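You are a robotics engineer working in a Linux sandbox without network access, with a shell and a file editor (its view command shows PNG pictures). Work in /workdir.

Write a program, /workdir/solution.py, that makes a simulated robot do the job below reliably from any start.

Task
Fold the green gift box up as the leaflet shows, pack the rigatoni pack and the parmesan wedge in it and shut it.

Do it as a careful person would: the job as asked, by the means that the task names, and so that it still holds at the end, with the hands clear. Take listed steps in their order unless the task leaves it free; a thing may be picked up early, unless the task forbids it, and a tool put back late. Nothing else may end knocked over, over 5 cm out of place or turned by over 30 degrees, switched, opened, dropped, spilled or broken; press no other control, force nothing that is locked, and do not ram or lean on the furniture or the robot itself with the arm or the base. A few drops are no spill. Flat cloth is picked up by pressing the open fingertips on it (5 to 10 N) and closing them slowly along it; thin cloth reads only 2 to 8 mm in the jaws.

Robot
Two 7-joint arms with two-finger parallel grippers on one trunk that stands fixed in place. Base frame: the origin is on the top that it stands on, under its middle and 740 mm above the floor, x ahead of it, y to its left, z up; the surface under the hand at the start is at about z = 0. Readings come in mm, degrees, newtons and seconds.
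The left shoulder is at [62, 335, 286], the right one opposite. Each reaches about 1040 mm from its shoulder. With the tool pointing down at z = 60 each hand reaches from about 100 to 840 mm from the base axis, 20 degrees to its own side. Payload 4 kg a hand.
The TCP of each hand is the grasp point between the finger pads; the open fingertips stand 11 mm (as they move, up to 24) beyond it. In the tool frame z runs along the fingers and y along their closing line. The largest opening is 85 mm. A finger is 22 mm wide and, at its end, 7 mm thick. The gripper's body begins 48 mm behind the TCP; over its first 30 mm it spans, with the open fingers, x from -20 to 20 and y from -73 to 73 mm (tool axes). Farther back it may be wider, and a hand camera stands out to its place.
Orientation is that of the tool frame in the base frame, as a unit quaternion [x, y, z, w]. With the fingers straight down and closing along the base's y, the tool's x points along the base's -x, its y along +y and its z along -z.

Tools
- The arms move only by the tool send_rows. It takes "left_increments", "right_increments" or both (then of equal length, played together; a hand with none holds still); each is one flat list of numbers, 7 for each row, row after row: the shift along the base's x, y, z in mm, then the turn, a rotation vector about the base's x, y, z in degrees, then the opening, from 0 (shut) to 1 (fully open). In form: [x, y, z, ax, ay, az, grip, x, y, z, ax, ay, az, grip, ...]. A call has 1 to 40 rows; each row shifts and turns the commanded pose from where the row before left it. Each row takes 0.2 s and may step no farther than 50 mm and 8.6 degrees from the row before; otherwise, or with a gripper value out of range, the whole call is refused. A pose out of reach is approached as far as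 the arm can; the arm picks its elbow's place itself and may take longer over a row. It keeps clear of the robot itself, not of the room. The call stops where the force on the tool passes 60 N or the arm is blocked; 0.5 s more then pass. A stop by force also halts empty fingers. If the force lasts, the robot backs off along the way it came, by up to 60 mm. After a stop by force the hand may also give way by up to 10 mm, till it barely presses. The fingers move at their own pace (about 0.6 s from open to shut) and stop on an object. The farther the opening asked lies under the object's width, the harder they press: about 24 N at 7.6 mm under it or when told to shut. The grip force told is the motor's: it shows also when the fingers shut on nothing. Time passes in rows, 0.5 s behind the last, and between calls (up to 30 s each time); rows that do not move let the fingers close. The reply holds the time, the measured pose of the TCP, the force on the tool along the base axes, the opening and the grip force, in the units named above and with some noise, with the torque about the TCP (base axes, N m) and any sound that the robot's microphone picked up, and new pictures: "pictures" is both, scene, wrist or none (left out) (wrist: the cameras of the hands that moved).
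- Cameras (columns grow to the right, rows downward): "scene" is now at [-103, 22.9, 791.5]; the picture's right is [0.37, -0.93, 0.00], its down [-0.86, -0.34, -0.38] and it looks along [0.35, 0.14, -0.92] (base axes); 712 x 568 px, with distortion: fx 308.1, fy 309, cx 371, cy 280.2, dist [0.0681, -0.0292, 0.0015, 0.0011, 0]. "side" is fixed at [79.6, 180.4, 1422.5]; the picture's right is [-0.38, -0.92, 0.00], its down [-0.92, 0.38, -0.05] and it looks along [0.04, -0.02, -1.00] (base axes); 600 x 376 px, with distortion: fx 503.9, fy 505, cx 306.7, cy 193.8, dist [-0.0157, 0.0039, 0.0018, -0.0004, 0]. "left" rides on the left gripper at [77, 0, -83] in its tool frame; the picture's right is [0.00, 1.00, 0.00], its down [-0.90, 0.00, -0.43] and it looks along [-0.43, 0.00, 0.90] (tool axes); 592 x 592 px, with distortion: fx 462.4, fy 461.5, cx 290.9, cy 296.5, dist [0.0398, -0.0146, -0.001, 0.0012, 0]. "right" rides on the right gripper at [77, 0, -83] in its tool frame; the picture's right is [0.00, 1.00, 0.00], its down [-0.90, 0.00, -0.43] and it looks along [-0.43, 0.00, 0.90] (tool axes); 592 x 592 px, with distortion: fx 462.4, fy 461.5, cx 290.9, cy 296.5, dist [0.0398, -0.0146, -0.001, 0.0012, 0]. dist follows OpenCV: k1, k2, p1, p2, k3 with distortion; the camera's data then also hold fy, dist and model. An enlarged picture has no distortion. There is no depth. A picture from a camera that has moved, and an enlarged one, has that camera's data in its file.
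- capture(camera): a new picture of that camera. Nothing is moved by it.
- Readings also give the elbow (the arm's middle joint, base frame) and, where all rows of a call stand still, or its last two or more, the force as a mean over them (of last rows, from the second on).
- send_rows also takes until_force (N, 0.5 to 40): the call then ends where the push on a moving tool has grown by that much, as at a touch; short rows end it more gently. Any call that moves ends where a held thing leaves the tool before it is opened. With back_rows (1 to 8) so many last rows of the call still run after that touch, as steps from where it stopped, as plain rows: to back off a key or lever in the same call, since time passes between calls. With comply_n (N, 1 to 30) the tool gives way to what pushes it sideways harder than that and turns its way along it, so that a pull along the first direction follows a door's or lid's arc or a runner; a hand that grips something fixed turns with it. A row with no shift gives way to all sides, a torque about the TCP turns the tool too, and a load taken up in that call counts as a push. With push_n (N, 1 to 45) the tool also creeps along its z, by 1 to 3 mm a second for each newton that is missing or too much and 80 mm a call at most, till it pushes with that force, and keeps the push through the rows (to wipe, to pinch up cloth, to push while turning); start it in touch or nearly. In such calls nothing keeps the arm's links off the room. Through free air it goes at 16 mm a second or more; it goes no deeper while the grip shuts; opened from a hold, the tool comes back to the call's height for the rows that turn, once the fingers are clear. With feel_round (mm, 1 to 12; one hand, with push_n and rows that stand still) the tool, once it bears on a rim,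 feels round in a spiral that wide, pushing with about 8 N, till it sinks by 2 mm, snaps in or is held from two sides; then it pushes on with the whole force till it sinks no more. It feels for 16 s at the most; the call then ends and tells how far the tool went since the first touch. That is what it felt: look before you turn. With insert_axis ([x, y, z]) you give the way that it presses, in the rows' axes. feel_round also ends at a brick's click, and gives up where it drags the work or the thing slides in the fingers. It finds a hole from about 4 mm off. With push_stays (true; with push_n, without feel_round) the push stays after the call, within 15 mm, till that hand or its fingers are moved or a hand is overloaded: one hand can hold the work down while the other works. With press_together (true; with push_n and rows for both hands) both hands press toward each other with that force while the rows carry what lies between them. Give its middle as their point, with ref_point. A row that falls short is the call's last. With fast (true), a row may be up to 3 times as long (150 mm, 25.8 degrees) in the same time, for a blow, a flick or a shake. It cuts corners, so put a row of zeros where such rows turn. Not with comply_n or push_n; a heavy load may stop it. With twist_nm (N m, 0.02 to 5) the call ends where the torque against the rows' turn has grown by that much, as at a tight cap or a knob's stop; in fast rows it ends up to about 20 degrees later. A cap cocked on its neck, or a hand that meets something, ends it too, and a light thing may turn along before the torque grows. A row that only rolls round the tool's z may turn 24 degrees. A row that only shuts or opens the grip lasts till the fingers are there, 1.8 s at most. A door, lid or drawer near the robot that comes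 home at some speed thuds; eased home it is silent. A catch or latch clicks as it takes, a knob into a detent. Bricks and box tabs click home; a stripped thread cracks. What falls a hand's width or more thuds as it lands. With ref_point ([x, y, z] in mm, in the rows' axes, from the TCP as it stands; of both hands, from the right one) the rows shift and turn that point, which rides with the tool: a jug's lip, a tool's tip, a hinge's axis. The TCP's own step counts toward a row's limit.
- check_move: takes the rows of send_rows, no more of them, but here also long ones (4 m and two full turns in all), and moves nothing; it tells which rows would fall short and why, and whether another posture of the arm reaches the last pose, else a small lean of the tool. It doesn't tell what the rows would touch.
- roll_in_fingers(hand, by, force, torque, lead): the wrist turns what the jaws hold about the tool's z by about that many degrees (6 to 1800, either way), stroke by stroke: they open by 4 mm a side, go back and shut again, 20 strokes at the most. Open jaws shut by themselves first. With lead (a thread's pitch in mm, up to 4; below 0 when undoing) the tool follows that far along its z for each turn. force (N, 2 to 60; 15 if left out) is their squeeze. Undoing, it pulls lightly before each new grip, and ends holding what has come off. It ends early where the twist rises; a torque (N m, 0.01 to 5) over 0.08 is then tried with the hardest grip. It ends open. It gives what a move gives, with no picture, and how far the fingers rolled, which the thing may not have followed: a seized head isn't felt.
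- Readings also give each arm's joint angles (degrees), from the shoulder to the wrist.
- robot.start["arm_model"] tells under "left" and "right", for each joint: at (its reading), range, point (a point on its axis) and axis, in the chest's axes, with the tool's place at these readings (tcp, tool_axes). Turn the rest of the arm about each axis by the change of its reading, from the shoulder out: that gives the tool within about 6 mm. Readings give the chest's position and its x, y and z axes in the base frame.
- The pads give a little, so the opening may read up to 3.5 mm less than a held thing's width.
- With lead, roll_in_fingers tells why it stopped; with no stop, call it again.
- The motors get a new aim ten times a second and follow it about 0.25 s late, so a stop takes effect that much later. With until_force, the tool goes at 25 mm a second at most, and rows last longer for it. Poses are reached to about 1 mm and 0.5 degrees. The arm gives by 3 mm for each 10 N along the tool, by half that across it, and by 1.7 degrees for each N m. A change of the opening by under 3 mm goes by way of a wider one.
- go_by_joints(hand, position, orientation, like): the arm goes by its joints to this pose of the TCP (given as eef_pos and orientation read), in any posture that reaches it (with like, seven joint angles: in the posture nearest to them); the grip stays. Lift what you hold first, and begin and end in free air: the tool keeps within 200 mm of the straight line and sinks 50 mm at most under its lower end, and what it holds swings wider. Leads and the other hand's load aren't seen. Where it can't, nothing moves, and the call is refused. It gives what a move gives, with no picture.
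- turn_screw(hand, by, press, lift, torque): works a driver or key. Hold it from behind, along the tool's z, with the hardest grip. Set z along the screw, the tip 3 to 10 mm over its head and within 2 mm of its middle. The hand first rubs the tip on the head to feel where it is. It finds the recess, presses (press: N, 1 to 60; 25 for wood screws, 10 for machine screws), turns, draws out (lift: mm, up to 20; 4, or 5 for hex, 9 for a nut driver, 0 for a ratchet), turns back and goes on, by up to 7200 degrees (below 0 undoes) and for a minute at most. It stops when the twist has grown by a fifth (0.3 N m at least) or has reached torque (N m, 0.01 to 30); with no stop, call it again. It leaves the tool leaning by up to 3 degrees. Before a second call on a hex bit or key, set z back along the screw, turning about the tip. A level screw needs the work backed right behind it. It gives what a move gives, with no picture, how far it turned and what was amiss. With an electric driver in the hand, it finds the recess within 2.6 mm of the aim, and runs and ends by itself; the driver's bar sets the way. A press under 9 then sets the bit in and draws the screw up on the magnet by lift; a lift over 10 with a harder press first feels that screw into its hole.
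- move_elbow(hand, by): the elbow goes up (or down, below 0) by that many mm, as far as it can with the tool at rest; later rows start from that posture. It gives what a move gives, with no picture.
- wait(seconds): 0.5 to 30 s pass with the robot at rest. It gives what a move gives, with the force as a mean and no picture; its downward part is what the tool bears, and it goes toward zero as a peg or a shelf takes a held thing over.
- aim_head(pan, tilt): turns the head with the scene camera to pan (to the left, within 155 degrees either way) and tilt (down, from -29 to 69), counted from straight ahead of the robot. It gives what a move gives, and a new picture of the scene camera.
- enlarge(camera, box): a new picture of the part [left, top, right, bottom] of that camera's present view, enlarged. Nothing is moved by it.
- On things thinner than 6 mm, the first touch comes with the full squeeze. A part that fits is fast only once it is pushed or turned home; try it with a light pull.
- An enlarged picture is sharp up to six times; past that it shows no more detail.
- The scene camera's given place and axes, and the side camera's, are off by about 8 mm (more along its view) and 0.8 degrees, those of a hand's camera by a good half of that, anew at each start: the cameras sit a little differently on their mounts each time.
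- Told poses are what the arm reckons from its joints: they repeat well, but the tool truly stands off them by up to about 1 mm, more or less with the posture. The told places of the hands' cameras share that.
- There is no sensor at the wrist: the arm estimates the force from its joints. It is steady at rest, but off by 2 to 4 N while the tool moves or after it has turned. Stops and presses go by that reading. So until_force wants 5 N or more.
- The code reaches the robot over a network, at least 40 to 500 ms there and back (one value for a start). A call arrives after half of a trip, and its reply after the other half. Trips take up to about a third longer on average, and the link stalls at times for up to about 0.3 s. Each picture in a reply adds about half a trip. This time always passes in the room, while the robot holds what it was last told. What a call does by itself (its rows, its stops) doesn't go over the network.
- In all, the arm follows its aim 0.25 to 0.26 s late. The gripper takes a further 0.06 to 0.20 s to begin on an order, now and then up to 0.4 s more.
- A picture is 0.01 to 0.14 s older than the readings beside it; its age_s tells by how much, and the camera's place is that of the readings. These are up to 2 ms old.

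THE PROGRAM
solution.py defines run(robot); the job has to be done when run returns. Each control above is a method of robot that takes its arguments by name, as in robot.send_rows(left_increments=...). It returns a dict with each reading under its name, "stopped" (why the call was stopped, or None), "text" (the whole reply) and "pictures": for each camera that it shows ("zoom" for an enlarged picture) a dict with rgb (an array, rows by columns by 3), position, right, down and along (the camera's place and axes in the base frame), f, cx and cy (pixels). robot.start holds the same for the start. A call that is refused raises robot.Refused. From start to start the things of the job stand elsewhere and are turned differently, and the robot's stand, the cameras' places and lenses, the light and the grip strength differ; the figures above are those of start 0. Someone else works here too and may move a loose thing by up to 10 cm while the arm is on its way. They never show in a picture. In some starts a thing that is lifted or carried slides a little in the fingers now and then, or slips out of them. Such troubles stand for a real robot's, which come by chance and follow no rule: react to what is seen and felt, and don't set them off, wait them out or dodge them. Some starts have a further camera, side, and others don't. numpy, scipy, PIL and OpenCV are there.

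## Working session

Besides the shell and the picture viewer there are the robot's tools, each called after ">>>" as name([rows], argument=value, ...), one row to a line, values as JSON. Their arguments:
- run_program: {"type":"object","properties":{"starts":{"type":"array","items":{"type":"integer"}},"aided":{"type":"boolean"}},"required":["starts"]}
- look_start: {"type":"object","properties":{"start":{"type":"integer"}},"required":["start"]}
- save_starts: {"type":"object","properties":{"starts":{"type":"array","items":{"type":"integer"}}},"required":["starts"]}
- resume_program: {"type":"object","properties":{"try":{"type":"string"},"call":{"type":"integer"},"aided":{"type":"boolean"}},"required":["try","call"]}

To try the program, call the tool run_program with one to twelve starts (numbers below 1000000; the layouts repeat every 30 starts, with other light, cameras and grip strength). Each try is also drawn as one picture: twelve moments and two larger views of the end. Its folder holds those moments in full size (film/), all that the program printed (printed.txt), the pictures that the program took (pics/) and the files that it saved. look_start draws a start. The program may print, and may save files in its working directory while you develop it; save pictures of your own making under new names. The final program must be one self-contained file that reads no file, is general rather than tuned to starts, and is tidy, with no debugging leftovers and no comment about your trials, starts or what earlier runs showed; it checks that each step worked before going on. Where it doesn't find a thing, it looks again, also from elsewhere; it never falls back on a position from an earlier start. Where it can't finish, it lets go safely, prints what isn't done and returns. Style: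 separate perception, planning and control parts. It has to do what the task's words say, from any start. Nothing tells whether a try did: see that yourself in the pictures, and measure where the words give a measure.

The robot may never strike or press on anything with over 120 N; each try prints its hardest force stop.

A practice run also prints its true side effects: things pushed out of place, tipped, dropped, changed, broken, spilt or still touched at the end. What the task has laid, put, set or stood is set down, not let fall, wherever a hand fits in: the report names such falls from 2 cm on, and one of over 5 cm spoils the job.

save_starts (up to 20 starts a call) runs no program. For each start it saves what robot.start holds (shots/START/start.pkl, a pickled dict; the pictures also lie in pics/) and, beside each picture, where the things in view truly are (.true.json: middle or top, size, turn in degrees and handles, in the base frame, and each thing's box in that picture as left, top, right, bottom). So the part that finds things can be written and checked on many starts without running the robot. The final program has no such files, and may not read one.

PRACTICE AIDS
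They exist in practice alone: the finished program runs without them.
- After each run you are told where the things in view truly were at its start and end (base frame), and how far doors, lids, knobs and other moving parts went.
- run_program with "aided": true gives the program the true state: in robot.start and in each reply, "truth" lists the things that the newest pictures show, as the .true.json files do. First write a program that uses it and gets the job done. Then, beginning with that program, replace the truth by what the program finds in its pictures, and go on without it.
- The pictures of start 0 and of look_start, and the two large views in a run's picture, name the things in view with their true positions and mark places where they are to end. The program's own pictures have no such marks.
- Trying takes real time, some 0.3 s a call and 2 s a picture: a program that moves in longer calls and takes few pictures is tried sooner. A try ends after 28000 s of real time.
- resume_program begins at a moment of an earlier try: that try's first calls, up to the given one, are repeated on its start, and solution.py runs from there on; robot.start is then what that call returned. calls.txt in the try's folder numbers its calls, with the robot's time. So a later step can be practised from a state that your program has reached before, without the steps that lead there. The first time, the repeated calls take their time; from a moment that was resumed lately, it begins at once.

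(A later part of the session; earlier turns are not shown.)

```bash
cd /workdir && cat dev/final.sh && grep -n "def roll_side" -A48 src/steps.py
```

```text
#!/bin/bash
cd /workdir; python3 - <<'P'
import re
parts=[]
for n in ('head','control','model','sight','plan','steps','job'):
    lines=[re.sub(r'  # dry$','',l) for l in open(f'src/{n}.py').read().split('\n') if not l.endswith('# dev')]
    parts.append('\n'.join(lines).strip('\n'))
open('/tmp/final.py','w').write('\n\n\n'.join(parts)+'\n')
P
python3 -c "import ast;ast.parse(open('/tmp/final.py').read())"; wc -l /tmp/final.py
364:def roll_side(hands, box, side):
365-    """Raises a side wall and rolls its inner wall over the ears. The fingers stay astride of the roll."""
366-    length = INNER + STRIP / 2
367-    if max(box.folds[f"{HAND[side]} {panel}"] for panel in ("outer", "inner")) < 12.0:
368-        above = flap_pose(box, "inner", side, length + 8, 90.0)
369-        hands.move({side: [above, at_height(above, 10.0)]})
370-        lift_edge(hands, side, box, "inner", length, 75.0, (5.5, 6.5, 4.5, 7.5, 5.0))
371-        show(hands, 'I free', [side], q=True)  # dev
372-    hands.move({side: [straddle_pose(box, side, 240.0, z, 0.0, 0.0, False) for z in (70.0, 12.0)]})
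373-    sweep = (228, 12, 0, 0), (200, 34, 0, 0), (166, 65, 8, 20), (136, 82, 18, 40), (92, 87, 30, 50), (56, 77, 32, 46)
374-    hands.move({side: [straddle_pose(box, side, *point, False) for point in sweep]}, step=12)
375-    show(hands, 'over', [side], q=True)  # dev
376-    hands.move({side: [straddle_pose(box, side, HALF_WIDTH + CARD / 2, *point, True)
377-                       for point in ((45, 25, 49), (35, 15, 43), (27, 6, 30))]}, step=6)
378-    hands.move({side: [roll_pose(box, side, 0.0, 24.0, 8.0, gap) for gap in (14.0, 10.0, 10.0)]}, step=10)
379-    for _ in range(3):
380-        show(hands, 'pinch', [side])  # dev
381-        if hands.width(side) < 14.5:
382-            break
383-        new_grip = (24, 27), (24, 27), (22, 27), (23, 18), (25, 14), (28, 10), (28, 10)
384-        hands.move({side: [roll_pose(box, side, 0.0, z, 8.0, gap) for z, gap in new_grip]}, step=4)
385-    hands.move({side: roll_pose(box, side, 20.0, 22.0, -35.0, 10.0)}, step=10)
386-    show(hands, 'half', [side], q=True)  # dev
387-    hands.raise_elbow(side)
388-    show(hands, 'astride', [side], q=True)  # dev
389-
390-
391-def draw_back_upright(hands, box, side):
392-    """Hooks a finger behind the tuck flap and draws it forward, as a leaning back wall holds its ears too high."""
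393-    over = tuck_end_hook(box, side, 15.0, 35.0)
394-    hands.move({side: [at_height(hands.aim[side], over[2]), over, tuck_end_hook(box, side, 15.0, -14.0)]})
395-    hands.move({side: tuck_end_hook(box.folded({"back": 90.0}), side, -14.0, -20.0)}, step=10)
396-    show(hands, 'hooked', [side], q=True)  # dev
397-
398-
399-def press_tabs(hands, box, side):
400-    """Presses the roll down with the palm till both tabs click home, and lets go of it."""
401-    presses = (7, 9), (3, 9), (-1, 9), (-1, 4), (-4, 4)
402-    presses_anew = (20, 9), (20, 3), (3, 9), (-4, 9), (-4, 3), (20, 13), (3, 10), (-6, 7)
403-    for z, gap in presses + presses_anew:
404-        hands.move({side: roll_pose(box, side, 20.0, z, -35.0, gap)}, step=4)
405-        show(hands, f'press {z} {gap}', [side])  # dev
406-        if hands.clicks >= 2 and z < 0:
407-            hands.wait(3)
408-            break
409-    leaving = (20, 24, -35, 9), (20, 26, -35, 30), (20, 26, -35, 30), (0, 130, -30, 30)
410-    hands.move({side: [roll_pose(box, side, *point) for point in leaving]}, step=15)
411-    show(hands, 'left roll', [side], q=True)  # dev
412-
```

```bash
cd /workdir && grep -n "def raise_elbow" -A14 src/control.py; grep -n "raise_elbow" src/*.py
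```

```text
180:    def raise_elbow(self, side):
181-        """Brings back an elbow that has swung to the side."""
182-        self.reply = self.robot.move_elbow(hand=HAND[side], by=60.0)
183-        if self.reply["stopped"]:
184-            self._take_up_aims()
185-            raise Trouble(self.reply["stopped"])
186-
187-    def _take_up_aims(self):
188-        """After a stop, the robot goes on from where the hands are."""
189-        self.aim = {side: with_gap(self.measured(side, self._facing_by_joints(side)), aim[6])
190-                    for side, aim in self.aim.items()}
191-
192-    def go_by_joints(self, side, pose, like=None):
193-        """Goes through free air to the pose, with the elbow up and the wrist unwound, or in a posture `like` this."""
194-        pose, like = with_gap(pose, self.aim[side][6]), like or posture(side, pose)
src/control.py:180:    def raise_elbow(self, side):
src/steps.py:34:            hands.raise_elbow(side)
src/steps.py:73:        hands.raise_elbow(side)
src/steps.py:387:    hands.raise_elbow(side)
```

```bash
cd /workdir && dev/final.sh && awk 'length>120' /tmp/final.py | wc -l && diff /tmp/final.py dev/final_074.py; cp /tmp/final.py solution.py; cp /tmp/final.py dev/final_080.py; python3 -m pyflakes solution.py 2>&1 | head; grep -n -i "truth\|open(\|imwrite\|# dev\|start [0-9]" solution.py | head
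```

```text
1834 /tmp/final.py
0
1337d1336
<     hands.raise_elbow(side)
python3.13: No module named pyflakes
```

>>> run_program(starts=[3015,3016,3017,3019,3021,3023,3025,3027,3029,3042,3018,3024], aided=false)

```text
start 3015: the program ran to its end; ended at 1302 s after 525 calls; force stops 0; side effects: none; picture: runs/080_start3015/film.png
truly, at the start (base frame, mm): green gift box middle [145.0, 161.0, 2.0], turned -125.0 degrees; rigatoni pack middle [391.0, 250.0, 10.0], turned -79.0 degrees; green gift box inside top [149.0, 159.0, 3.0], turned -125.0 degrees; parmesan wedge middle [159.0, -95.0, 9.0], turned 110.0 degrees; leaflet middle [511.0, -94.0, 133.0], turned -92.0 degrees; green gift box tuck flap middle [351.0, 19.0, 2.0], turned to -0.0 degrees (shut 90.0, open 0.0); green gift box left inner wall middle [253.0, 317.0, 2.0], turned to 0.0 degrees (shut 90.0, open 0.0); green gift box lid middle [285.0, 65.0, 2.0], turned to -0.0 degrees (shut 90.0, open 0.0); green gift box left lid wing middle [342.0, 147.0, 2.0], turned to 0.0 degrees (shut 90.0, open 0.0); green gift box right lid wing middle [228.0, -17.0, 2.0], turned to 0.0 degrees (shut 90.0, open 0.0); green gift box left wall top middle [233.0, 289.0, 2.0], turned to 0.0 degrees (shut 90.0, open 0.0); green gift box back wall middle [216.0, 113.0, 2.0], turned to -0.0 degrees (shut 90.0, open 0.0); green gift box left outer wall middle [214.0, 260.0, 2.0], turned to -0.0 degrees (shut 90.0, open 0.0); green gift box left back ear middle [276.0, 203.0, 2.0], turned to 0.0 degrees (shut 90.0, open 0.0); green gift box right back ear middle [153.0, 24.0, 2.0], turned to 0.0 degrees (shut 90.0, open 0.0); green gift box left front ear middle [138.0, 299.0, 2.0], turned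 to -0.0 degrees (shut 90.0, open 0.0)
truly, at the end (base frame, mm): green gift box middle [300.0, 0.0, 2.0], turned -91.0 degrees; rigatoni pack middle [309.0, -6.0, 13.0], turned 91.0 degrees; green gift box inside top [304.0, 0.0, 3.0], turned -91.0 degrees; parmesan wedge middle [306.0, 12.0, 31.0], turned 89.0 degrees; green gift box left wall top middle [302.0, 85.0, 64.0], turned to 91.6 degrees (shut 90.0, open 0.0); green gift box right wall top middle [298.0, -86.0, 65.0], turned to 83.0 degrees (shut 90.0, open 0.0); green gift box left outer wall middle [302.0, 88.0, 33.0], turned to 89.6 degrees (shut 90.0, open 0.0); green gift box left front ear middle [271.0, 85.0, 32.0], turned to 89.5 degrees (shut 90.0, open 0.0); green gift box left lid wing middle [303.0, 74.0, 39.0], turned to 95.4 degrees (shut 90.0, open 0.0); green gift box left inner wall middle [302.0, 81.0, 33.0], turned to 87.8 degrees (shut 90.0, open 0.0); green gift box left back ear middle [331.0, 84.0, 31.0], turned to 89.5 degrees (shut 90.0, open 0.0); green gift box right outer wall middle [298.0, -89.0, 33.0], turned to 89.6 degrees (shut 90.0, open 0.0); green gift box right lid wing middle [299.0, -76.0, 39.0], turned to 93.5 degrees (shut 90.0, open 0.0); green gift box right inner wall middle [298.0, -82.0, 34.0], turned to 96.3 degrees (shut 90.0, open 0.0); green gift box right front ear middle [268.0, -85.0, 32.0], turned to 89.5 degrees (shut 90.0, open 0.0); green gift box right back ear middle [328.0, -86.0, 31.0], turned to 89.5 degrees (shut 90.0, open 0.0)
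truly, parts that move: green gift box tuck flap turns from 90 (shut) to 0 (open) degrees: -0 at the start, -6.9 to 120.7 on the way, 88.3 at the end; green gift box left inner wall turns from 90 (shut) to 0 (open) degrees: 0 at the start, 0 to 135.2 on the way, 87.8 at the end; green gift box lid turns from 90 (shut) to 0 (open) degrees: -0 at the start, -46.3 to 91.3 on the way, 91.3 at the end; green gift box left lid wing turns from 90 (shut) to 0 (open) degrees: 0 at the start, -1.4 to 160.3 on the way, 95.4 at the end; green gift box right lid wing turns from 90 (shut) to 0 (open) degrees: 0 at the start, 0 to 157.7 on the way, 93.5 at the end; green gift box left wall top turns from 90 (shut) to 0 (open) degrees: 0 at the start, -0.8 to 93.4 on the way, 91.6 at the end; green gift box back wall turns from 90 (shut) to 0 (open) degrees: -0 at the start, -0.1 to 147.5 on the way, 91.2 at the end; green gift box left outer wall turns from 90 (shut) to 0 (open) degrees: -0 at the start, -5 to 90.5 on the way, 89.6 at the end
shut the lid: the box has moved
The box is folded, packed and shut.

start 3016: the program ran to its end; ended at 1150 s after 446 calls; force stops 0; side effects: none; picture: runs/080_start3016/film.png
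truly, at the start (base frame, mm): green gift box middle [136.0, -46.0, 2.0], turned -97.0 degrees; rigatoni pack middle [283.0, 262.0, 10.0], turned 167.0 degrees; green gift box inside top [140.0, -47.0, 3.0], turned -97.0 degrees; parmesan wedge middle [338.0, -267.0, 9.0], turned -98.0 degrees; leaflet middle [531.0, 18.0, 133.0], turned -89.0 degrees; green gift box tuck flap middle [383.0, -77.0, 2.0], turned to -0.0 degrees (shut 90.0, open 0.0); green gift box right lid wing middle [292.0, -166.0, 2.0], turned to 0.0 degrees (shut 90.0, open 0.0); green gift box left lid wing middle [316.0, 32.0, 2.0], turned to 0.0 degrees (shut 90.0, open 0.0); green gift box lid middle [304.0, -67.0, 2.0], turned to -0.0 degrees (shut 90.0, open 0.0); green gift box left back ear middle [232.0, 51.0, 2.0], turned to 0.0 degrees (shut 90.0, open 0.0); green gift box right back ear middle [206.0, -165.0, 2.0], turned to 0.0 degrees (shut 90.0, open 0.0); green gift box back wall middle [221.0, -57.0, 2.0], turned to -0.0 degrees (shut 90.0, open 0.0); green gift box left inner wall middle [158.0, 141.0, 2.0], turned to 0.0 degrees (shut 90.0, open 0.0); green gift box left wall top middle [154.0, 107.0, 2.0], turned to 0.0 degrees (shut 90.0, open 0.0); green gift box left outer wall middle [150.0, 73.0, 2.0], turned to -0.0 degrees (shut 90.0, open 0.0); green gift box right wall top middle [117.0, -200.0, 2.0], turned to 0.0 degrees (shut 90.0, open 0.0)
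truly, at the end (base frame, mm): green gift box middle [301.0, -3.0, 2.0], turned -91.0 degrees; rigatoni pack middle [301.0, -2.0, 13.0], turned 88.0 degrees; green gift box inside top [305.0, -3.0, 3.0], turned -91.0 degrees; parmesan wedge middle [305.0, -14.0, 31.0], turned -91.0 degrees; green gift box left wall top middle [303.0, 83.0, 65.0], turned to 84.0 degrees (shut 90.0, open 0.0); green gift box right wall top middle [300.0, -88.0, 65.0], turned to 88.4 degrees (shut 90.0, open 0.0); green gift box left outer wall middle [303.0, 86.0, 33.0], turned to 89.6 degrees (shut 90.0, open 0.0); green gift box left front ear middle [272.0, 83.0, 32.0], turned to 89.5 degrees (shut 90.0, open 0.0); green gift box left lid wing middle [304.0, 72.0, 39.0], turned to 95.1 degrees (shut 90.0, open 0.0); green gift box left inner wall middle [303.0, 79.0, 34.0], turned to 95.3 degrees (shut 90.0, open 0.0); green gift box right outer wall middle [299.0, -91.0, 33.0], turned to 89.6 degrees (shut 90.0, open 0.0); green gift box left back ear middle [332.0, 82.0, 31.0], turned to 89.5 degrees (shut 90.0, open 0.0); green gift box right lid wing middle [301.0, -78.0, 39.0], turned to 94.8 degrees (shut 90.0, open 0.0); green gift box right front ear middle [269.0, -87.0, 32.0], turned to 89.5 degrees (shut 90.0, open 0.0); green gift box right inner wall middle [300.0, -84.0, 34.0], turned to 90.9 degrees (shut 90.0, open 0.0); green gift box right back ear middle [329.0, -88.0, 31.0], turned to 89.5 degrees (shut 90.0, open 0.0)
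truly, parts that move: green gift box tuck flap turns from 90 (shut) to 0 (open) degrees: -0 at the start, -8.1 to 121 on the way, 88.3 at the end; green gift box right lid wing turns from 90 (shut) to 0 (open) degrees: 0 at the start, 0 to 159.5 on the way, 94.8 at the end; green gift box left lid wing turns from 90 (shut) to 0 (open) degrees: 0 at the start, -1 to 159.8 on the way, 95.1 at the end; green gift box lid turns from 90 (shut) to 0 (open) degrees: -0 at the start, -41.6 to 91.4 on the way, 91.3 at the end; green gift box left back ear turns from 90 (shut) to 0 (open) degrees: 0 at the start, -27.8 to 148.1 on the way, 89.5 at the end; green gift box right back ear turns from 90 (shut) to 0 (open) degrees: 0 at the start, -27.8 to 148.2 on the way, 89.5 at the end; green gift box back wall turns from 90 (shut) to 0 (open) degrees: -0 at the start, -0.1 to 148.1 on the way, 91.2 at the end; green gift box left inner wall turns from 90 (shut) to 0 (open) degrees: 0 at the start, 0 to 139.7 on the way, 95.3 at the end
The box is folded, packed and shut.

start 3017: the program ran to its end; ended at 1187 s after 494 calls; force stops 0; side effects: none; picture: runs/080_start3017/film.png
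truly, at the start (base frame, mm): green gift box middle [103.0, -149.0, 2.0], turned -84.0 degrees; rigatoni pack middle [184.0, 210.0, 10.0], turned -173.0 degrees; green gift box inside top [107.0, -148.0, 3.0], turned -84.0 degrees; parmesan wedge middle [286.0, -342.0, 9.0], turned -35.0 degrees; leaflet middle [507.0, 0.0, 133.0], turned -85.0 degrees; green gift box tuck flap middle [351.0, -122.0, 2.0], turned to -0.0 degrees (shut 90.0, open 0.0); green gift box right lid wing middle [282.0, -230.0, 2.0], turned to 0.0 degrees (shut 90.0, open 0.0); green gift box right back ear middle [198.0, -248.0, 2.0], turned to 0.0 degrees (shut 90.0, open 0.0); green gift box left lid wing middle [261.0, -31.0, 2.0], turned to 0.0 degrees (shut 90.0, open 0.0); green gift box lid middle [272.0, -130.0, 2.0], turned to -0.0 degrees (shut 90.0, open 0.0); green gift box right inner wall middle [123.0, -337.0, 2.0], turned to 0.0 degrees (shut 90.0, open 0.0)
truly, at the end (base frame, mm): green gift box middle [300.0, -1.0, 2.0], turned -91.0 degrees; rigatoni pack middle [301.0, -2.0, 13.0], turned 88.0 degrees; green gift box inside top [304.0, -1.0, 3.0], turned -91.0 degrees; parmesan wedge middle [304.0, 18.0, 31.0], turned 89.0 degrees; green gift box left wall top middle [301.0, 84.0, 65.0], turned to 88.0 degrees (shut 90.0, open 0.0); green gift box right wall top middle [300.0, -86.0, 65.0], turned to 89.7 degrees (shut 90.0, open 0.0); green gift box left outer wall middle [301.0, 87.0, 33.0], turned to 89.6 degrees (shut 90.0, open 0.0); green gift box left front ear middle [271.0, 84.0, 32.0], turned to 89.5 degrees (shut 90.0, open 0.0); green gift box left lid wing middle [302.0, 74.0, 39.0], turned to 94.8 degrees (shut 90.0, open 0.0); green gift box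 left inner wall middle [301.0, 80.0, 34.0], turned to 91.3 degrees (shut 90.0, open 0.0); green gift box left back ear middle [331.0, 84.0, 31.0], turned to 89.5 degrees (shut 90.0, open 0.0); green gift box right outer wall middle [300.0, -90.0, 33.0], turned to 89.6 degrees (shut 90.0, open 0.0); green gift box right lid wing middle [301.0, -76.0, 39.0], turned to 94.0 degrees (shut 90.0, open 0.0); green gift box right front ear middle [269.0, -86.0, 32.0], turned to 89.5 degrees (shut 90.0, open 0.0); green gift box right inner wall middle [300.0, -82.0, 34.0], turned to 89.7 degrees (shut 90.0, open 0.0); green gift box right back ear middle [329.0, -86.0, 31.0], turned to 89.5 degrees (shut 90.0, open 0.0)
truly, parts that move: green gift box tuck flap turns from 90 (shut) to 0 (open) degrees: -0 at the start, -6.8 to 117.5 on the way, 88.3 at the end; green gift box right lid wing turns from 90 (shut) to 0 (open) degrees: 0 at the start, -1.3 to 158.8 on the way, 94 at the end; green gift box right back ear turns from 90 (shut) to 0 (open) degrees: 0 at the start, -33.6 to 145.7 on the way, 89.5 at the end; green gift box left lid wing turns from 90 (shut) to 0 (open) degrees: 0 at the start, 0 to 159.4 on the way, 94.8 at the end; green gift box lid turns from 90 (shut) to 0 (open) degrees: -0 at the start, -44.9 to 91.3 on the way, 91.3 at the end; green gift box right inner wall turns from 90 (shut) to 0 (open) degrees: 0 at the start, 0 to 137.1 on the way, 89.7 at the end; green gift box left inner wall turns from 90 (shut) to 0 (open) degrees: 0 at the start, -0.1 to 139.6 on the way, 91.3 at the end; green gift box left back ear turns from 90 (shut) to 0 (open) degrees: 0 at the start, -33.6 to 147.8 on the way, 89.5 at the end
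The box is folded, packed and shut.

start 3019: the program ran to its end; ended at 1132 s after 450 calls; force stops 0; side effects: none; picture: runs/080_start3019/film.png
truly, at the start (base frame, mm): green gift box middle [141.0, 154.0, 2.0], turned -115.0 degrees; rigatoni pack middle [230.0, 464.0, 10.0], turned 98.0 degrees; green gift box inside top [144.0, 152.0, 3.0], turned -115.0 degrees; parmesan wedge middle [148.0, -103.0, 9.0], turned -172.0 degrees; leaflet middle [530.0, 205.0, 133.0], turned -89.0 degrees; green gift box tuck flap middle [367.0, 50.0, 2.0], turned to -0.0 degrees (shut 90.0, open 0.0); green gift box lid middle [295.0, 83.0, 2.0], turned to -0.0 degrees (shut 90.0, open 0.0); green gift box left lid wing middle [337.0, 174.0, 2.0], turned to 0.0 degrees (shut 90.0, open 0.0); green gift box right lid wing middle [253.0, -8.0, 2.0], turned to 0.0 degrees (shut 90.0, open 0.0); green gift box back wall middle [218.0, 118.0, 2.0], turned to -0.0 degrees (shut 90.0, open 0.0); green gift box left back ear middle [262.0, 218.0, 2.0], turned to 0.0 degrees (shut 90.0, open 0.0); green gift box right back ear middle [172.0, 20.0, 2.0], turned to 0.0 degrees (shut 90.0, open 0.0); green gift box left outer wall middle [191.0, 263.0, 2.0], turned to -0.0 degrees (shut 90.0, open 0.0); green gift box right outer wall middle [91.0, 45.0, 2.0], turned to -0.0 degrees (shut 90.0, open 0.0); green gift box left wall top middle [205.0, 295.0, 2.0], turned to 0.0 degrees (shut 90.0, open 0.0); green gift box right wall top middle [76.0, 13.0, 2.0], turned to 0.0 degrees (shut 90.0, open 0.0)
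truly, at the end (base frame, mm): green gift box middle [300.0, 0.0, 2.0], turned -90.0 degrees; rigatoni pack middle [303.0, 1.0, 13.0], turned -91.0 degrees; green gift box inside top [304.0, 0.0, 3.0], turned -90.0 degrees; parmesan wedge middle [305.0, -13.0, 31.0], turned -91.0 degrees; green gift box left wall top middle [300.0, 85.0, 65.0], turned to 90.0 degrees (shut 90.0, open 0.0); green gift box right wall top middle [299.0, -85.0, 65.0], turned to 89.4 degrees (shut 90.0, open 0.0); green gift box left outer wall middle [300.0, 89.0, 33.0], turned to 89.6 degrees (shut 90.0, open 0.0); green gift box left front ear middle [269.0, 85.0, 32.0], turned to 89.5 degrees (shut 90.0, open 0.0); green gift box left lid wing middle [301.0, 75.0, 39.0], turned to 95.0 degrees (shut 90.0, open 0.0); green gift box left inner wall middle [300.0, 81.0, 34.0], turned to 89.4 degrees (shut 90.0, open 0.0); green gift box left back ear middle [330.0, 85.0, 31.0], turned to 89.5 degrees (shut 90.0, open 0.0); green gift box right outer wall middle [299.0, -88.0, 33.0], turned to 89.6 degrees (shut 90.0, open 0.0); green gift box right lid wing middle [300.0, -75.0, 39.0], turned to 93.7 degrees (shut 90.0, open 0.0); green gift box right front ear middle [268.0, -85.0, 32.0], turned to 89.5 degrees (shut 90.0, open 0.0); green gift box right inner wall middle [299.0, -81.0, 34.0], turned to 89.9 degrees (shut 90.0, open 0.0); green gift box right back ear middle [329.0, -85.0, 31.0], turned to 89.5 degrees (shut 90.0, open 0.0)
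truly, parts that move: green gift box tuck flap turns from 90 (shut) to 0 (open) degrees: -0 at the start, -8.3 to 118.7 on the way, 88.3 at the end; green gift box lid turns from 90 (shut) to 0 (open) degrees: -0 at the start, -41.5 to 91.3 on the way, 91.3 at the end; green gift box left lid wing turns from 90 (shut) to 0 (open) degrees: 0 at the start, -2.3 to 159.6 on the way, 95 at the end; green gift box right lid wing turns from 90 (shut) to 0 (open) degrees: 0 at the start, 0 to 158 on the way, 93.7 at the end; green gift box back wall turns from 90 (shut) to 0 (open) degrees: -0 at the start, -0.1 to 147.3 on the way, 91.2 at the end; green gift box left back ear turns from 90 (shut) to 0 (open) degrees: 0 at the start, -26.5 to 147.2 on the way, 89.5 at the end; green gift box right back ear turns from 90 (shut) to 0 (open) degrees: 0 at the start, -26.5 to 146.6 on the way, 89.5 at the end; green gift box left outer wall turns from 90 (shut) to 0 (open) degrees: -0 at the start, -5.4 to 90.5 on the way, 89.6 at the end
The box is folded, packed and shut.

start 3021: the program ran to its end; ended at 1183 s after 486 calls; force stops 0; side effects: none; picture: runs/080_start3021/film.png
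truly, at the start (base frame, mm): green gift box middle [152.0, 156.0, 2.0], turned -59.0 degrees; rigatoni pack middle [408.0, 495.0, 10.0], turned 40.0 degrees; green gift box inside top [155.0, 158.0, 3.0], turned -59.0 degrees; parmesan wedge middle [381.0, -88.0, 9.0], turned 97.0 degrees; leaflet middle [527.0, 167.0, 133.0], turned -91.0 degrees; green gift box right inner wall middle [248.0, -7.0, 2.0], turned to 0.0 degrees (shut 90.0, open 0.0); green gift box right back ear middle [279.0, 105.0, 2.0], turned to 0.0 degrees (shut 90.0, open 0.0); green gift box right wall top middle [231.0, 23.0, 2.0], turned to 0.0 degrees (shut 90.0, open 0.0); green gift box right lid wing middle [349.0, 156.0, 2.0], turned to 0.0 degrees (shut 90.0, open 0.0); green gift box right outer wall middle [213.0, 53.0, 2.0], turned to -0.0 degrees (shut 90.0, open 0.0); green gift box back wall middle [225.0, 199.0, 2.0], turned to -0.0 degrees (shut 90.0, open 0.0); green gift box right front ear middle [135.0, 19.0, 2.0], turned to -0.0 degrees (shut 90.0, open 0.0); green gift box lid middle [297.0, 242.0, 2.0], turned to -0.0 degrees (shut 90.0, open 0.0); green gift box tuck flap middle [366.0, 283.0, 2.0], turned to -0.0 degrees (shut 90.0, open 0.0); green gift box front wall middle [78.0, 112.0, 2.0], turned to 0.0 degrees (shut 90.0, open 0.0); green gift box left lid wing middle [246.0, 328.0, 2.0], turned to 0.0 degrees (shut 90.0, open 0.0)
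truly, at the end (base frame, mm): green gift box middle [299.0, -2.0, 2.0], turned -91.0 degrees; rigatoni pack middle [304.0, -2.0, 13.0], turned 90.0 degrees; green gift box inside top [303.0, -2.0, 3.0], turned -91.0 degrees; parmesan wedge middle [305.0, 16.0, 31.0], turned 90.0 degrees; green gift box left wall top middle [300.0, 84.0, 65.0], turned to 88.3 degrees (shut 90.0, open 0.0); green gift box right wall top middle [298.0, -87.0, 65.0], turned to 84.6 degrees (shut 90.0, open 0.0); green gift box left outer wall middle [300.0, 87.0, 33.0], turned to 89.6 degrees (shut 90.0, open 0.0); green gift box left front ear middle [269.0, 84.0, 32.0], turned to 89.5 degrees (shut 90.0, open 0.0); green gift box left lid wing middle [301.0, 73.0, 39.0], turned to 94.9 degrees (shut 90.0, open 0.0); green gift box left inner wall middle [299.0, 80.0, 34.0], turned to 91.0 degrees (shut 90.0, open 0.0); green gift box left back ear middle [329.0, 83.0, 31.0], turned to 89.5 degrees (shut 90.0, open 0.0); green gift box right outer wall middle [298.0, -90.0, 33.0], turned to 89.6 degrees (shut 90.0, open 0.0); green gift box right lid wing middle [299.0, -77.0, 39.0], turned to 94.8 degrees (shut 90.0, open 0.0); green gift box right front ear middle [267.0, -86.0, 32.0], turned to 89.5 degrees (shut 90.0, open 0.0); green gift box right inner wall middle [298.0, -83.0, 34.0], turned to 94.7 degrees (shut 90.0, open 0.0); green gift box right back ear middle [327.0, -87.0, 31.0], turned to 89.5 degrees (shut 90.0, open 0.0)
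truly, parts that move: green gift box right inner wall turns from 90 (shut) to 0 (open) degrees: 0 at the start, 0 to 140.5 on the way, 94.7 at the end; green gift box right back ear turns from 90 (shut) to 0 (open) degrees: 0 at the start, -28.1 to 147.3 on the way, 89.5 at the end; green gift box right wall top turns from 90 (shut) to 0 (open) degrees: 0 at the start, -0.8 to 86.4 on the way, 84.6 at the end; green gift box right lid wing turns from 90 (shut) to 0 (open) degrees: 0 at the start, -0.8 to 159.6 on the way, 94.8 at the end; green gift box right outer wall turns from 90 (shut) to 0 (open) degrees: -0 at the start, -4.7 to 90.5 on the way, 89.6 at the end; green gift box back wall turns from 90 (shut) to 0 (open) degrees: -0 at the start, -0.1 to 148.3 on the way, 91.2 at the end; green gift box right front ear turns from 90 (shut) to 0 (open) degrees: -0 at the start, -28 to 148.6 on the way, 89.5 at the end; green gift box lid turns from 90 (shut) to 0 (open) degrees: -0 at the start, -44.5 to 91.3 on the way, 91.3 at the end
take the parmesan wedge out of the blank's way: stopped in row 6 (right hand): the held thing left the tool; the commanded pose is now the measured one
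The box is folded, packed and shut.

start 3023: the program ran to its end; ended at 1174 s after 460 calls; force stops 0; side effects: none; picture: runs/080_start3023/film.png
truly, at the start (base frame, mm): green gift box middle [62.0, 170.0, 2.0], turned -74.0 degrees; rigatoni pack middle [354.0, 444.0, 10.0], turned 5.0 degrees; green gift box inside top [66.0, 171.0, 3.0], turned -74.0 degrees; parmesan wedge middle [312.0, -145.0, 9.0], turned -100.0 degrees; leaflet middle [520.0, 135.0, 133.0], turned -91.0 degrees; green gift box right lid wing middle [253.0, 121.0, 2.0], turned to 0.0 degrees (shut 90.0, open 0.0); green gift box right back ear middle [173.0, 89.0, 2.0], turned to 0.0 degrees (shut 90.0, open 0.0); green gift box tuck flap middle [302.0, 240.0, 2.0], turned to -0.0 degrees (shut 90.0, open 0.0); green gift box lid middle [225.0, 217.0, 2.0], turned to -0.0 degrees (shut 90.0, open 0.0); green gift box right inner wall middle [115.0, -12.0, 2.0], turned to 0.0 degrees (shut 90.0, open 0.0); green gift box right wall top middle [106.0, 21.0, 2.0], turned to 0.0 degrees (shut 90.0, open 0.0); green gift box right outer wall middle [96.0, 54.0, 2.0], turned to -0.0 degrees (shut 90.0, open 0.0); green gift box back wall middle [144.0, 194.0, 2.0], turned to -0.0 degrees (shut 90.0, open 0.0); green gift box left lid wing middle [197.0, 313.0, 2.0], turned to 0.0 degrees (shut 90.0, open 0.0)
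truly, at the end (base frame, mm): green gift box middle [299.0, -1.0, 2.0], turned -90.0 degrees; rigatoni pack middle [303.0, 1.0, 13.0], turned -89.0 degrees; green gift box inside top [303.0, -1.0, 3.0], turned -90.0 degrees; parmesan wedge middle [303.0, -9.0, 31.0], turned -89.0 degrees; green gift box left wall top middle [300.0, 85.0, 65.0], turned to 89.8 degrees (shut 90.0, open 0.0); green gift box right wall top middle [299.0, -86.0, 65.0], turned to 82.9 degrees (shut 90.0, open 0.0); green gift box left outer wall middle [300.0, 88.0, 33.0], turned to 89.6 degrees (shut 90.0, open 0.0); green gift box left front ear middle [269.0, 85.0, 32.0], turned to 89.5 degrees (shut 90.0, open 0.0); green gift box left lid wing middle [301.0, 75.0, 39.0], turned to 94.2 degrees (shut 90.0, open 0.0); green gift box left inner wall middle [300.0, 81.0, 34.0], turned to 89.5 degrees (shut 90.0, open 0.0); green gift box left back ear middle [329.0, 84.0, 31.0], turned to 89.5 degrees (shut 90.0, open 0.0); green gift box right outer wall middle [299.0, -89.0, 33.0], turned to 89.6 degrees (shut 90.0, open 0.0); green gift box right lid wing middle [300.0, -76.0, 39.0], turned to 93.0 degrees (shut 90.0, open 0.0); green gift box right front ear middle [268.0, -86.0, 32.0], turned to 89.5 degrees (shut 90.0, open 0.0); green gift box right inner wall middle [299.0, -82.0, 34.0], turned to 96.4 degrees (shut 90.0, open 0.0); green gift box right back ear middle [328.0, -86.0, 31.0], turned to 89.5 degrees (shut 90.0, open 0.0)
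truly, parts that move: green gift box right lid wing turns from 90 (shut) to 0 (open) degrees: 0 at the start, -1 to 156.4 on the way, 93 at the end; green gift box right back ear turns from 90 (shut) to 0 (open) degrees: 0 at the start, -30.5 to 144.6 on the way, 89.5 at the end; green gift box tuck flap turns from 90 (shut) to 0 (open) degrees: -0 at the start, -5 to 118.9 on the way, 88.3 at the end; green gift box lid turns from 90 (shut) to 0 (open) degrees: -0 at the start, -43.5 to 91.3 on the way, 91.3 at the end; green gift box right inner wall turns from 90 (shut) to 0 (open) degrees: 0 at the start, 0 to 139.7 on the way, 96.4 at the end; green gift box right wall top turns from 90 (shut) to 0 (open) degrees: 0 at the start, -0.7 to 84.8 on the way, 82.9 at the end; green gift box right outer wall turns from 90 (shut) to 0 (open) degrees: -0 at the start, -5.6 to 90.5 on the way, 89.6 at the end; green gift box back wall turns from 90 (shut) to 0 (open) degrees: -0 at the start, -0.1 to 148.9 on the way, 91.2 at the end
The box is folded, packed and shut.

start 3025: the program ran to its end; ended at 1202 s after 476 calls; force stops 0; side effects: none; picture: runs/080_start3025/film.png
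truly, at the start (base frame, mm): green gift box middle [118.0, -140.0, 2.0], turned -76.0 degrees; rigatoni pack middle [265.0, 148.0, 10.0], turned 104.0 degrees; green gift box inside top [121.0, -139.0, 3.0], turned -76.0 degrees; parmesan wedge middle [322.0, -323.0, 9.0], turned 74.0 degrees; leaflet middle [515.0, -27.0, 133.0], turned -92.0 degrees; green gift box tuck flap middle [360.0, -81.0, 2.0], turned to -0.0 degrees (shut 90.0, open 0.0); green gift box lid middle [282.0, -100.0, 2.0], turned to -0.0 degrees (shut 90.0, open 0.0); green gift box left lid wing middle [259.0, -2.0, 2.0], turned to 0.0 degrees (shut 90.0, open 0.0); green gift box right lid wing middle [306.0, -197.0, 2.0], turned to 0.0 degrees (shut 90.0, open 0.0); green gift box back wall middle [201.0, -120.0, 2.0], turned to -0.0 degrees (shut 90.0, open 0.0); green gift box left back ear middle [174.0, -14.0, 2.0], turned to 0.0 degrees (shut 90.0, open 0.0); green gift box right back ear middle [225.0, -226.0, 2.0], turned to 0.0 degrees (shut 90.0, open 0.0); green gift box left outer wall middle [89.0, -23.0, 2.0], turned to -0.0 degrees (shut 90.0, open 0.0); green gift box left wall top middle [81.0, 11.0, 2.0], turned to 0.0 degrees (shut 90.0, open 0.0); green gift box right outer wall middle [146.0, -256.0, 2.0], turned to -0.0 degrees (shut 90.0, open 0.0); green gift box left inner wall middle [73.0, 44.0, 2.0], turned to 0.0 degrees (shut 90.0, open 0.0)
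truly, at the end (base frame, mm): green gift box middle [301.0, -2.0, 2.0], turned -91.0 degrees; rigatoni pack middle [302.0, -4.0, 13.0], turned 91.0 degrees; green gift box inside top [305.0, -2.0, 3.0], turned -91.0 degrees; parmesan wedge middle [303.0, 16.0, 31.0], turned 90.0 degrees; green gift box left wall top middle [302.0, 83.0, 65.0], turned to 86.8 degrees (shut 90.0, open 0.0); green gift box right wall top middle [300.0, -88.0, 65.0], turned to 88.8 degrees (shut 90.0, open 0.0); green gift box left outer wall middle [302.0, 86.0, 33.0], turned to 89.6 degrees (shut 90.0, open 0.0); green gift box left front ear middle [271.0, 83.0, 32.0], turned to 89.5 degrees (shut 90.0, open 0.0); green gift box left lid wing middle [303.0, 73.0, 39.0], turned to 93.5 degrees (shut 90.0, open 0.0); green gift box left inner wall middle [302.0, 79.0, 34.0], turned to 92.5 degrees (shut 90.0, open 0.0); green gift box left back ear middle [331.0, 82.0, 31.0], turned to 89.5 degrees (shut 90.0, open 0.0); green gift box right outer wall middle [300.0, -91.0, 33.0], turned to 89.6 degrees (shut 90.0, open 0.0); green gift box right lid wing middle [301.0, -78.0, 39.0], turned to 92.9 degrees (shut 90.0, open 0.0); green gift box right front ear middle [269.0, -87.0, 32.0], turned to 89.5 degrees (shut 90.0, open 0.0); green gift box right inner wall middle [300.0, -84.0, 34.0], turned to 90.6 degrees (shut 90.0, open 0.0); green gift box right back ear middle [329.0, -88.0, 31.0], turned to 89.5 degrees (shut 90.0, open 0.0)
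truly, parts that move: green gift box tuck flap turns from 90 (shut) to 0 (open) degrees: -0 at the start, -8.2 to 117.4 on the way, 88.3 at the end; green gift box lid turns from 90 (shut) to 0 (open) degrees: -0 at the start, -40.9 to 91.3 on the way, 91.3 at the end; green gift box left lid wing turns from 90 (shut) to 0 (open) degrees: 0 at the start, 0 to 157.3 on the way, 93.5 at the end; green gift box right lid wing turns from 90 (shut) to 0 (open) degrees: 0 at the start, -1.1 to 156.4 on the way, 92.9 at the end; green gift box back wall turns from 90 (shut) to 0 (open) degrees: -0 at the start, -0.1 to 147.2 on the way, 91.2 at the end; green gift box left back ear turns from 90 (shut) to 0 (open) degrees: 0 at the start, -26.2 to 145.9 on the way, 89.5 at the end; green gift box right back ear turns from 90 (shut) to 0 (open) degrees: 0 at the start, -26.2 to 147.2 on the way, 89.5 at the end; green gift box left outer wall turns from 90 (shut) to 0 (open) degrees: -0 at the start, -0.1 to 90.5 on the way, 89.6 at the end
The box is folded, packed and shut.

start 3027: the program ran to its end; ended at 1122 s after 458 calls; force stops 0; side effects: none; picture: runs/080_start3027/film.png
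truly, at the start (base frame, mm): green gift box middle [152.0, -148.0, 2.0], turned -56.0 degrees; rigatoni pack middle [256.0, 202.0, 10.0], turned 121.0 degrees; green gift box inside top [155.0, -146.0, 3.0], turned -56.0 degrees; parmesan wedge middle [401.0, -357.0, 9.0], turned -98.0 degrees; leaflet middle [516.0, 34.0, 133.0], turned -87.0 degrees; green gift box right lid wing middle [348.0, -136.0, 2.0], turned to 0.0 degrees (shut 90.0, open 0.0); green gift box tuck flap middle [359.0, -8.0, 2.0], turned to -0.0 degrees (shut 90.0, open 0.0); green gift box lid middle [292.0, -53.0, 2.0], turned to -0.0 degrees (shut 90.0, open 0.0); green gift box right back ear middle [282.0, -191.0, 2.0], turned to 0.0 degrees (shut 90.0, open 0.0); green gift box back wall middle [223.0, -100.0, 2.0], turned to -0.0 degrees (shut 90.0, open 0.0); green gift box left lid wing middle [236.0, 30.0, 2.0], turned to 0.0 degrees (shut 90.0, open 0.0); green gift box right wall top middle [238.0, -276.0, 2.0], turned to 0.0 degrees (shut 90.0, open 0.0); green gift box right inner wall middle [257.0, -305.0, 2.0], turned to 0.0 degrees (shut 90.0, open 0.0); green gift box right outer wall middle [219.0, -247.0, 2.0], turned to -0.0 degrees (shut 90.0, open 0.0)
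truly, at the end (base frame, mm): green gift box middle [297.0, -3.0, 2.0], turned -88.0 degrees; rigatoni pack middle [301.0, -2.0, 13.0], turned 93.0 degrees; green gift box inside top [301.0, -3.0, 3.0], turned -88.0 degrees; parmesan wedge middle [303.0, -17.0, 31.0], turned -88.0 degrees; green gift box left wall top middle [294.0, 83.0, 64.0], turned to 91.5 degrees (shut 90.0, open 0.0); green gift box right wall top middle [299.0, -88.0, 65.0], turned to 89.3 degrees (shut 90.0, open 0.0); green gift box left outer wall middle [294.0, 86.0, 33.0], turned to 89.6 degrees (shut 90.0, open 0.0); green gift box left lid wing middle [296.0, 73.0, 39.0], turned to 93.7 degrees (shut 90.0, open 0.0); green gift box left front ear middle [264.0, 82.0, 32.0], turned to 89.5 degrees (shut 90.0, open 0.0); green gift box left inner wall middle [294.0, 79.0, 33.0], turned to 87.8 degrees (shut 90.0, open 0.0); green gift box left back ear middle [324.0, 83.0, 31.0], turned to 89.5 degrees (shut 90.0, open 0.0); green gift box right outer wall middle [299.0, -91.0, 33.0], turned to 89.6 degrees (shut 90.0, open 0.0); green gift box right front ear middle [269.0, -89.0, 32.0], turned to 89.5 degrees (shut 90.0, open 0.0); green gift box right lid wing middle [300.0, -78.0, 39.0], turned to 95.2 degrees (shut 90.0, open 0.0); green gift box right inner wall middle [299.0, -84.0, 34.0], turned to 90.0 degrees (shut 90.0, open 0.0); green gift box right back ear middle [329.0, -87.0, 31.0], turned to 89.5 degrees (shut 90.0, open 0.0)
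truly, parts that move: green gift box right lid wing turns from 90 (shut) to 0 (open) degrees: 0 at the start, -0.6 to 160.2 on the way, 95.2 at the end; green gift box tuck flap turns from 90 (shut) to 0 (open) degrees: -0 at the start, -5.9 to 115 on the way, 88.3 at the end; green gift box lid turns from 90 (shut) to 0 (open) degrees: -0 at the start, -42.5 to 91.3 on the way, 91.3 at the end; green gift box right back ear turns from 90 (shut) to 0 (open) degrees: 0 at the start, -27.8 to 145.4 on the way, 89.5 at the end; green gift box back wall turns from 90 (shut) to 0 (open) degrees: -0 at the start, -0.1 to 148.2 on the way, 91.2 at the end; green gift box left lid wing turns from 90 (shut) to 0 (open) degrees: 0 at the start, 0 to 158.1 on the way, 93.7 at the end; green gift box right wall top turns from 90 (shut) to 0 (open) degrees: 0 at the start, -0.8 to 91.7 on the way, 89.3 at the end; green gift box right inner wall turns from 90 (shut) to 0 (open) degrees: 0 at the start, 0 to 140.1 on the way, 90 at the end
The box is folded, packed and shut.

start 3029: the program ran to its end; ended at 1241 s after 457 calls; force stops 0; side effects: none; picture: runs/080_start3029/film.png
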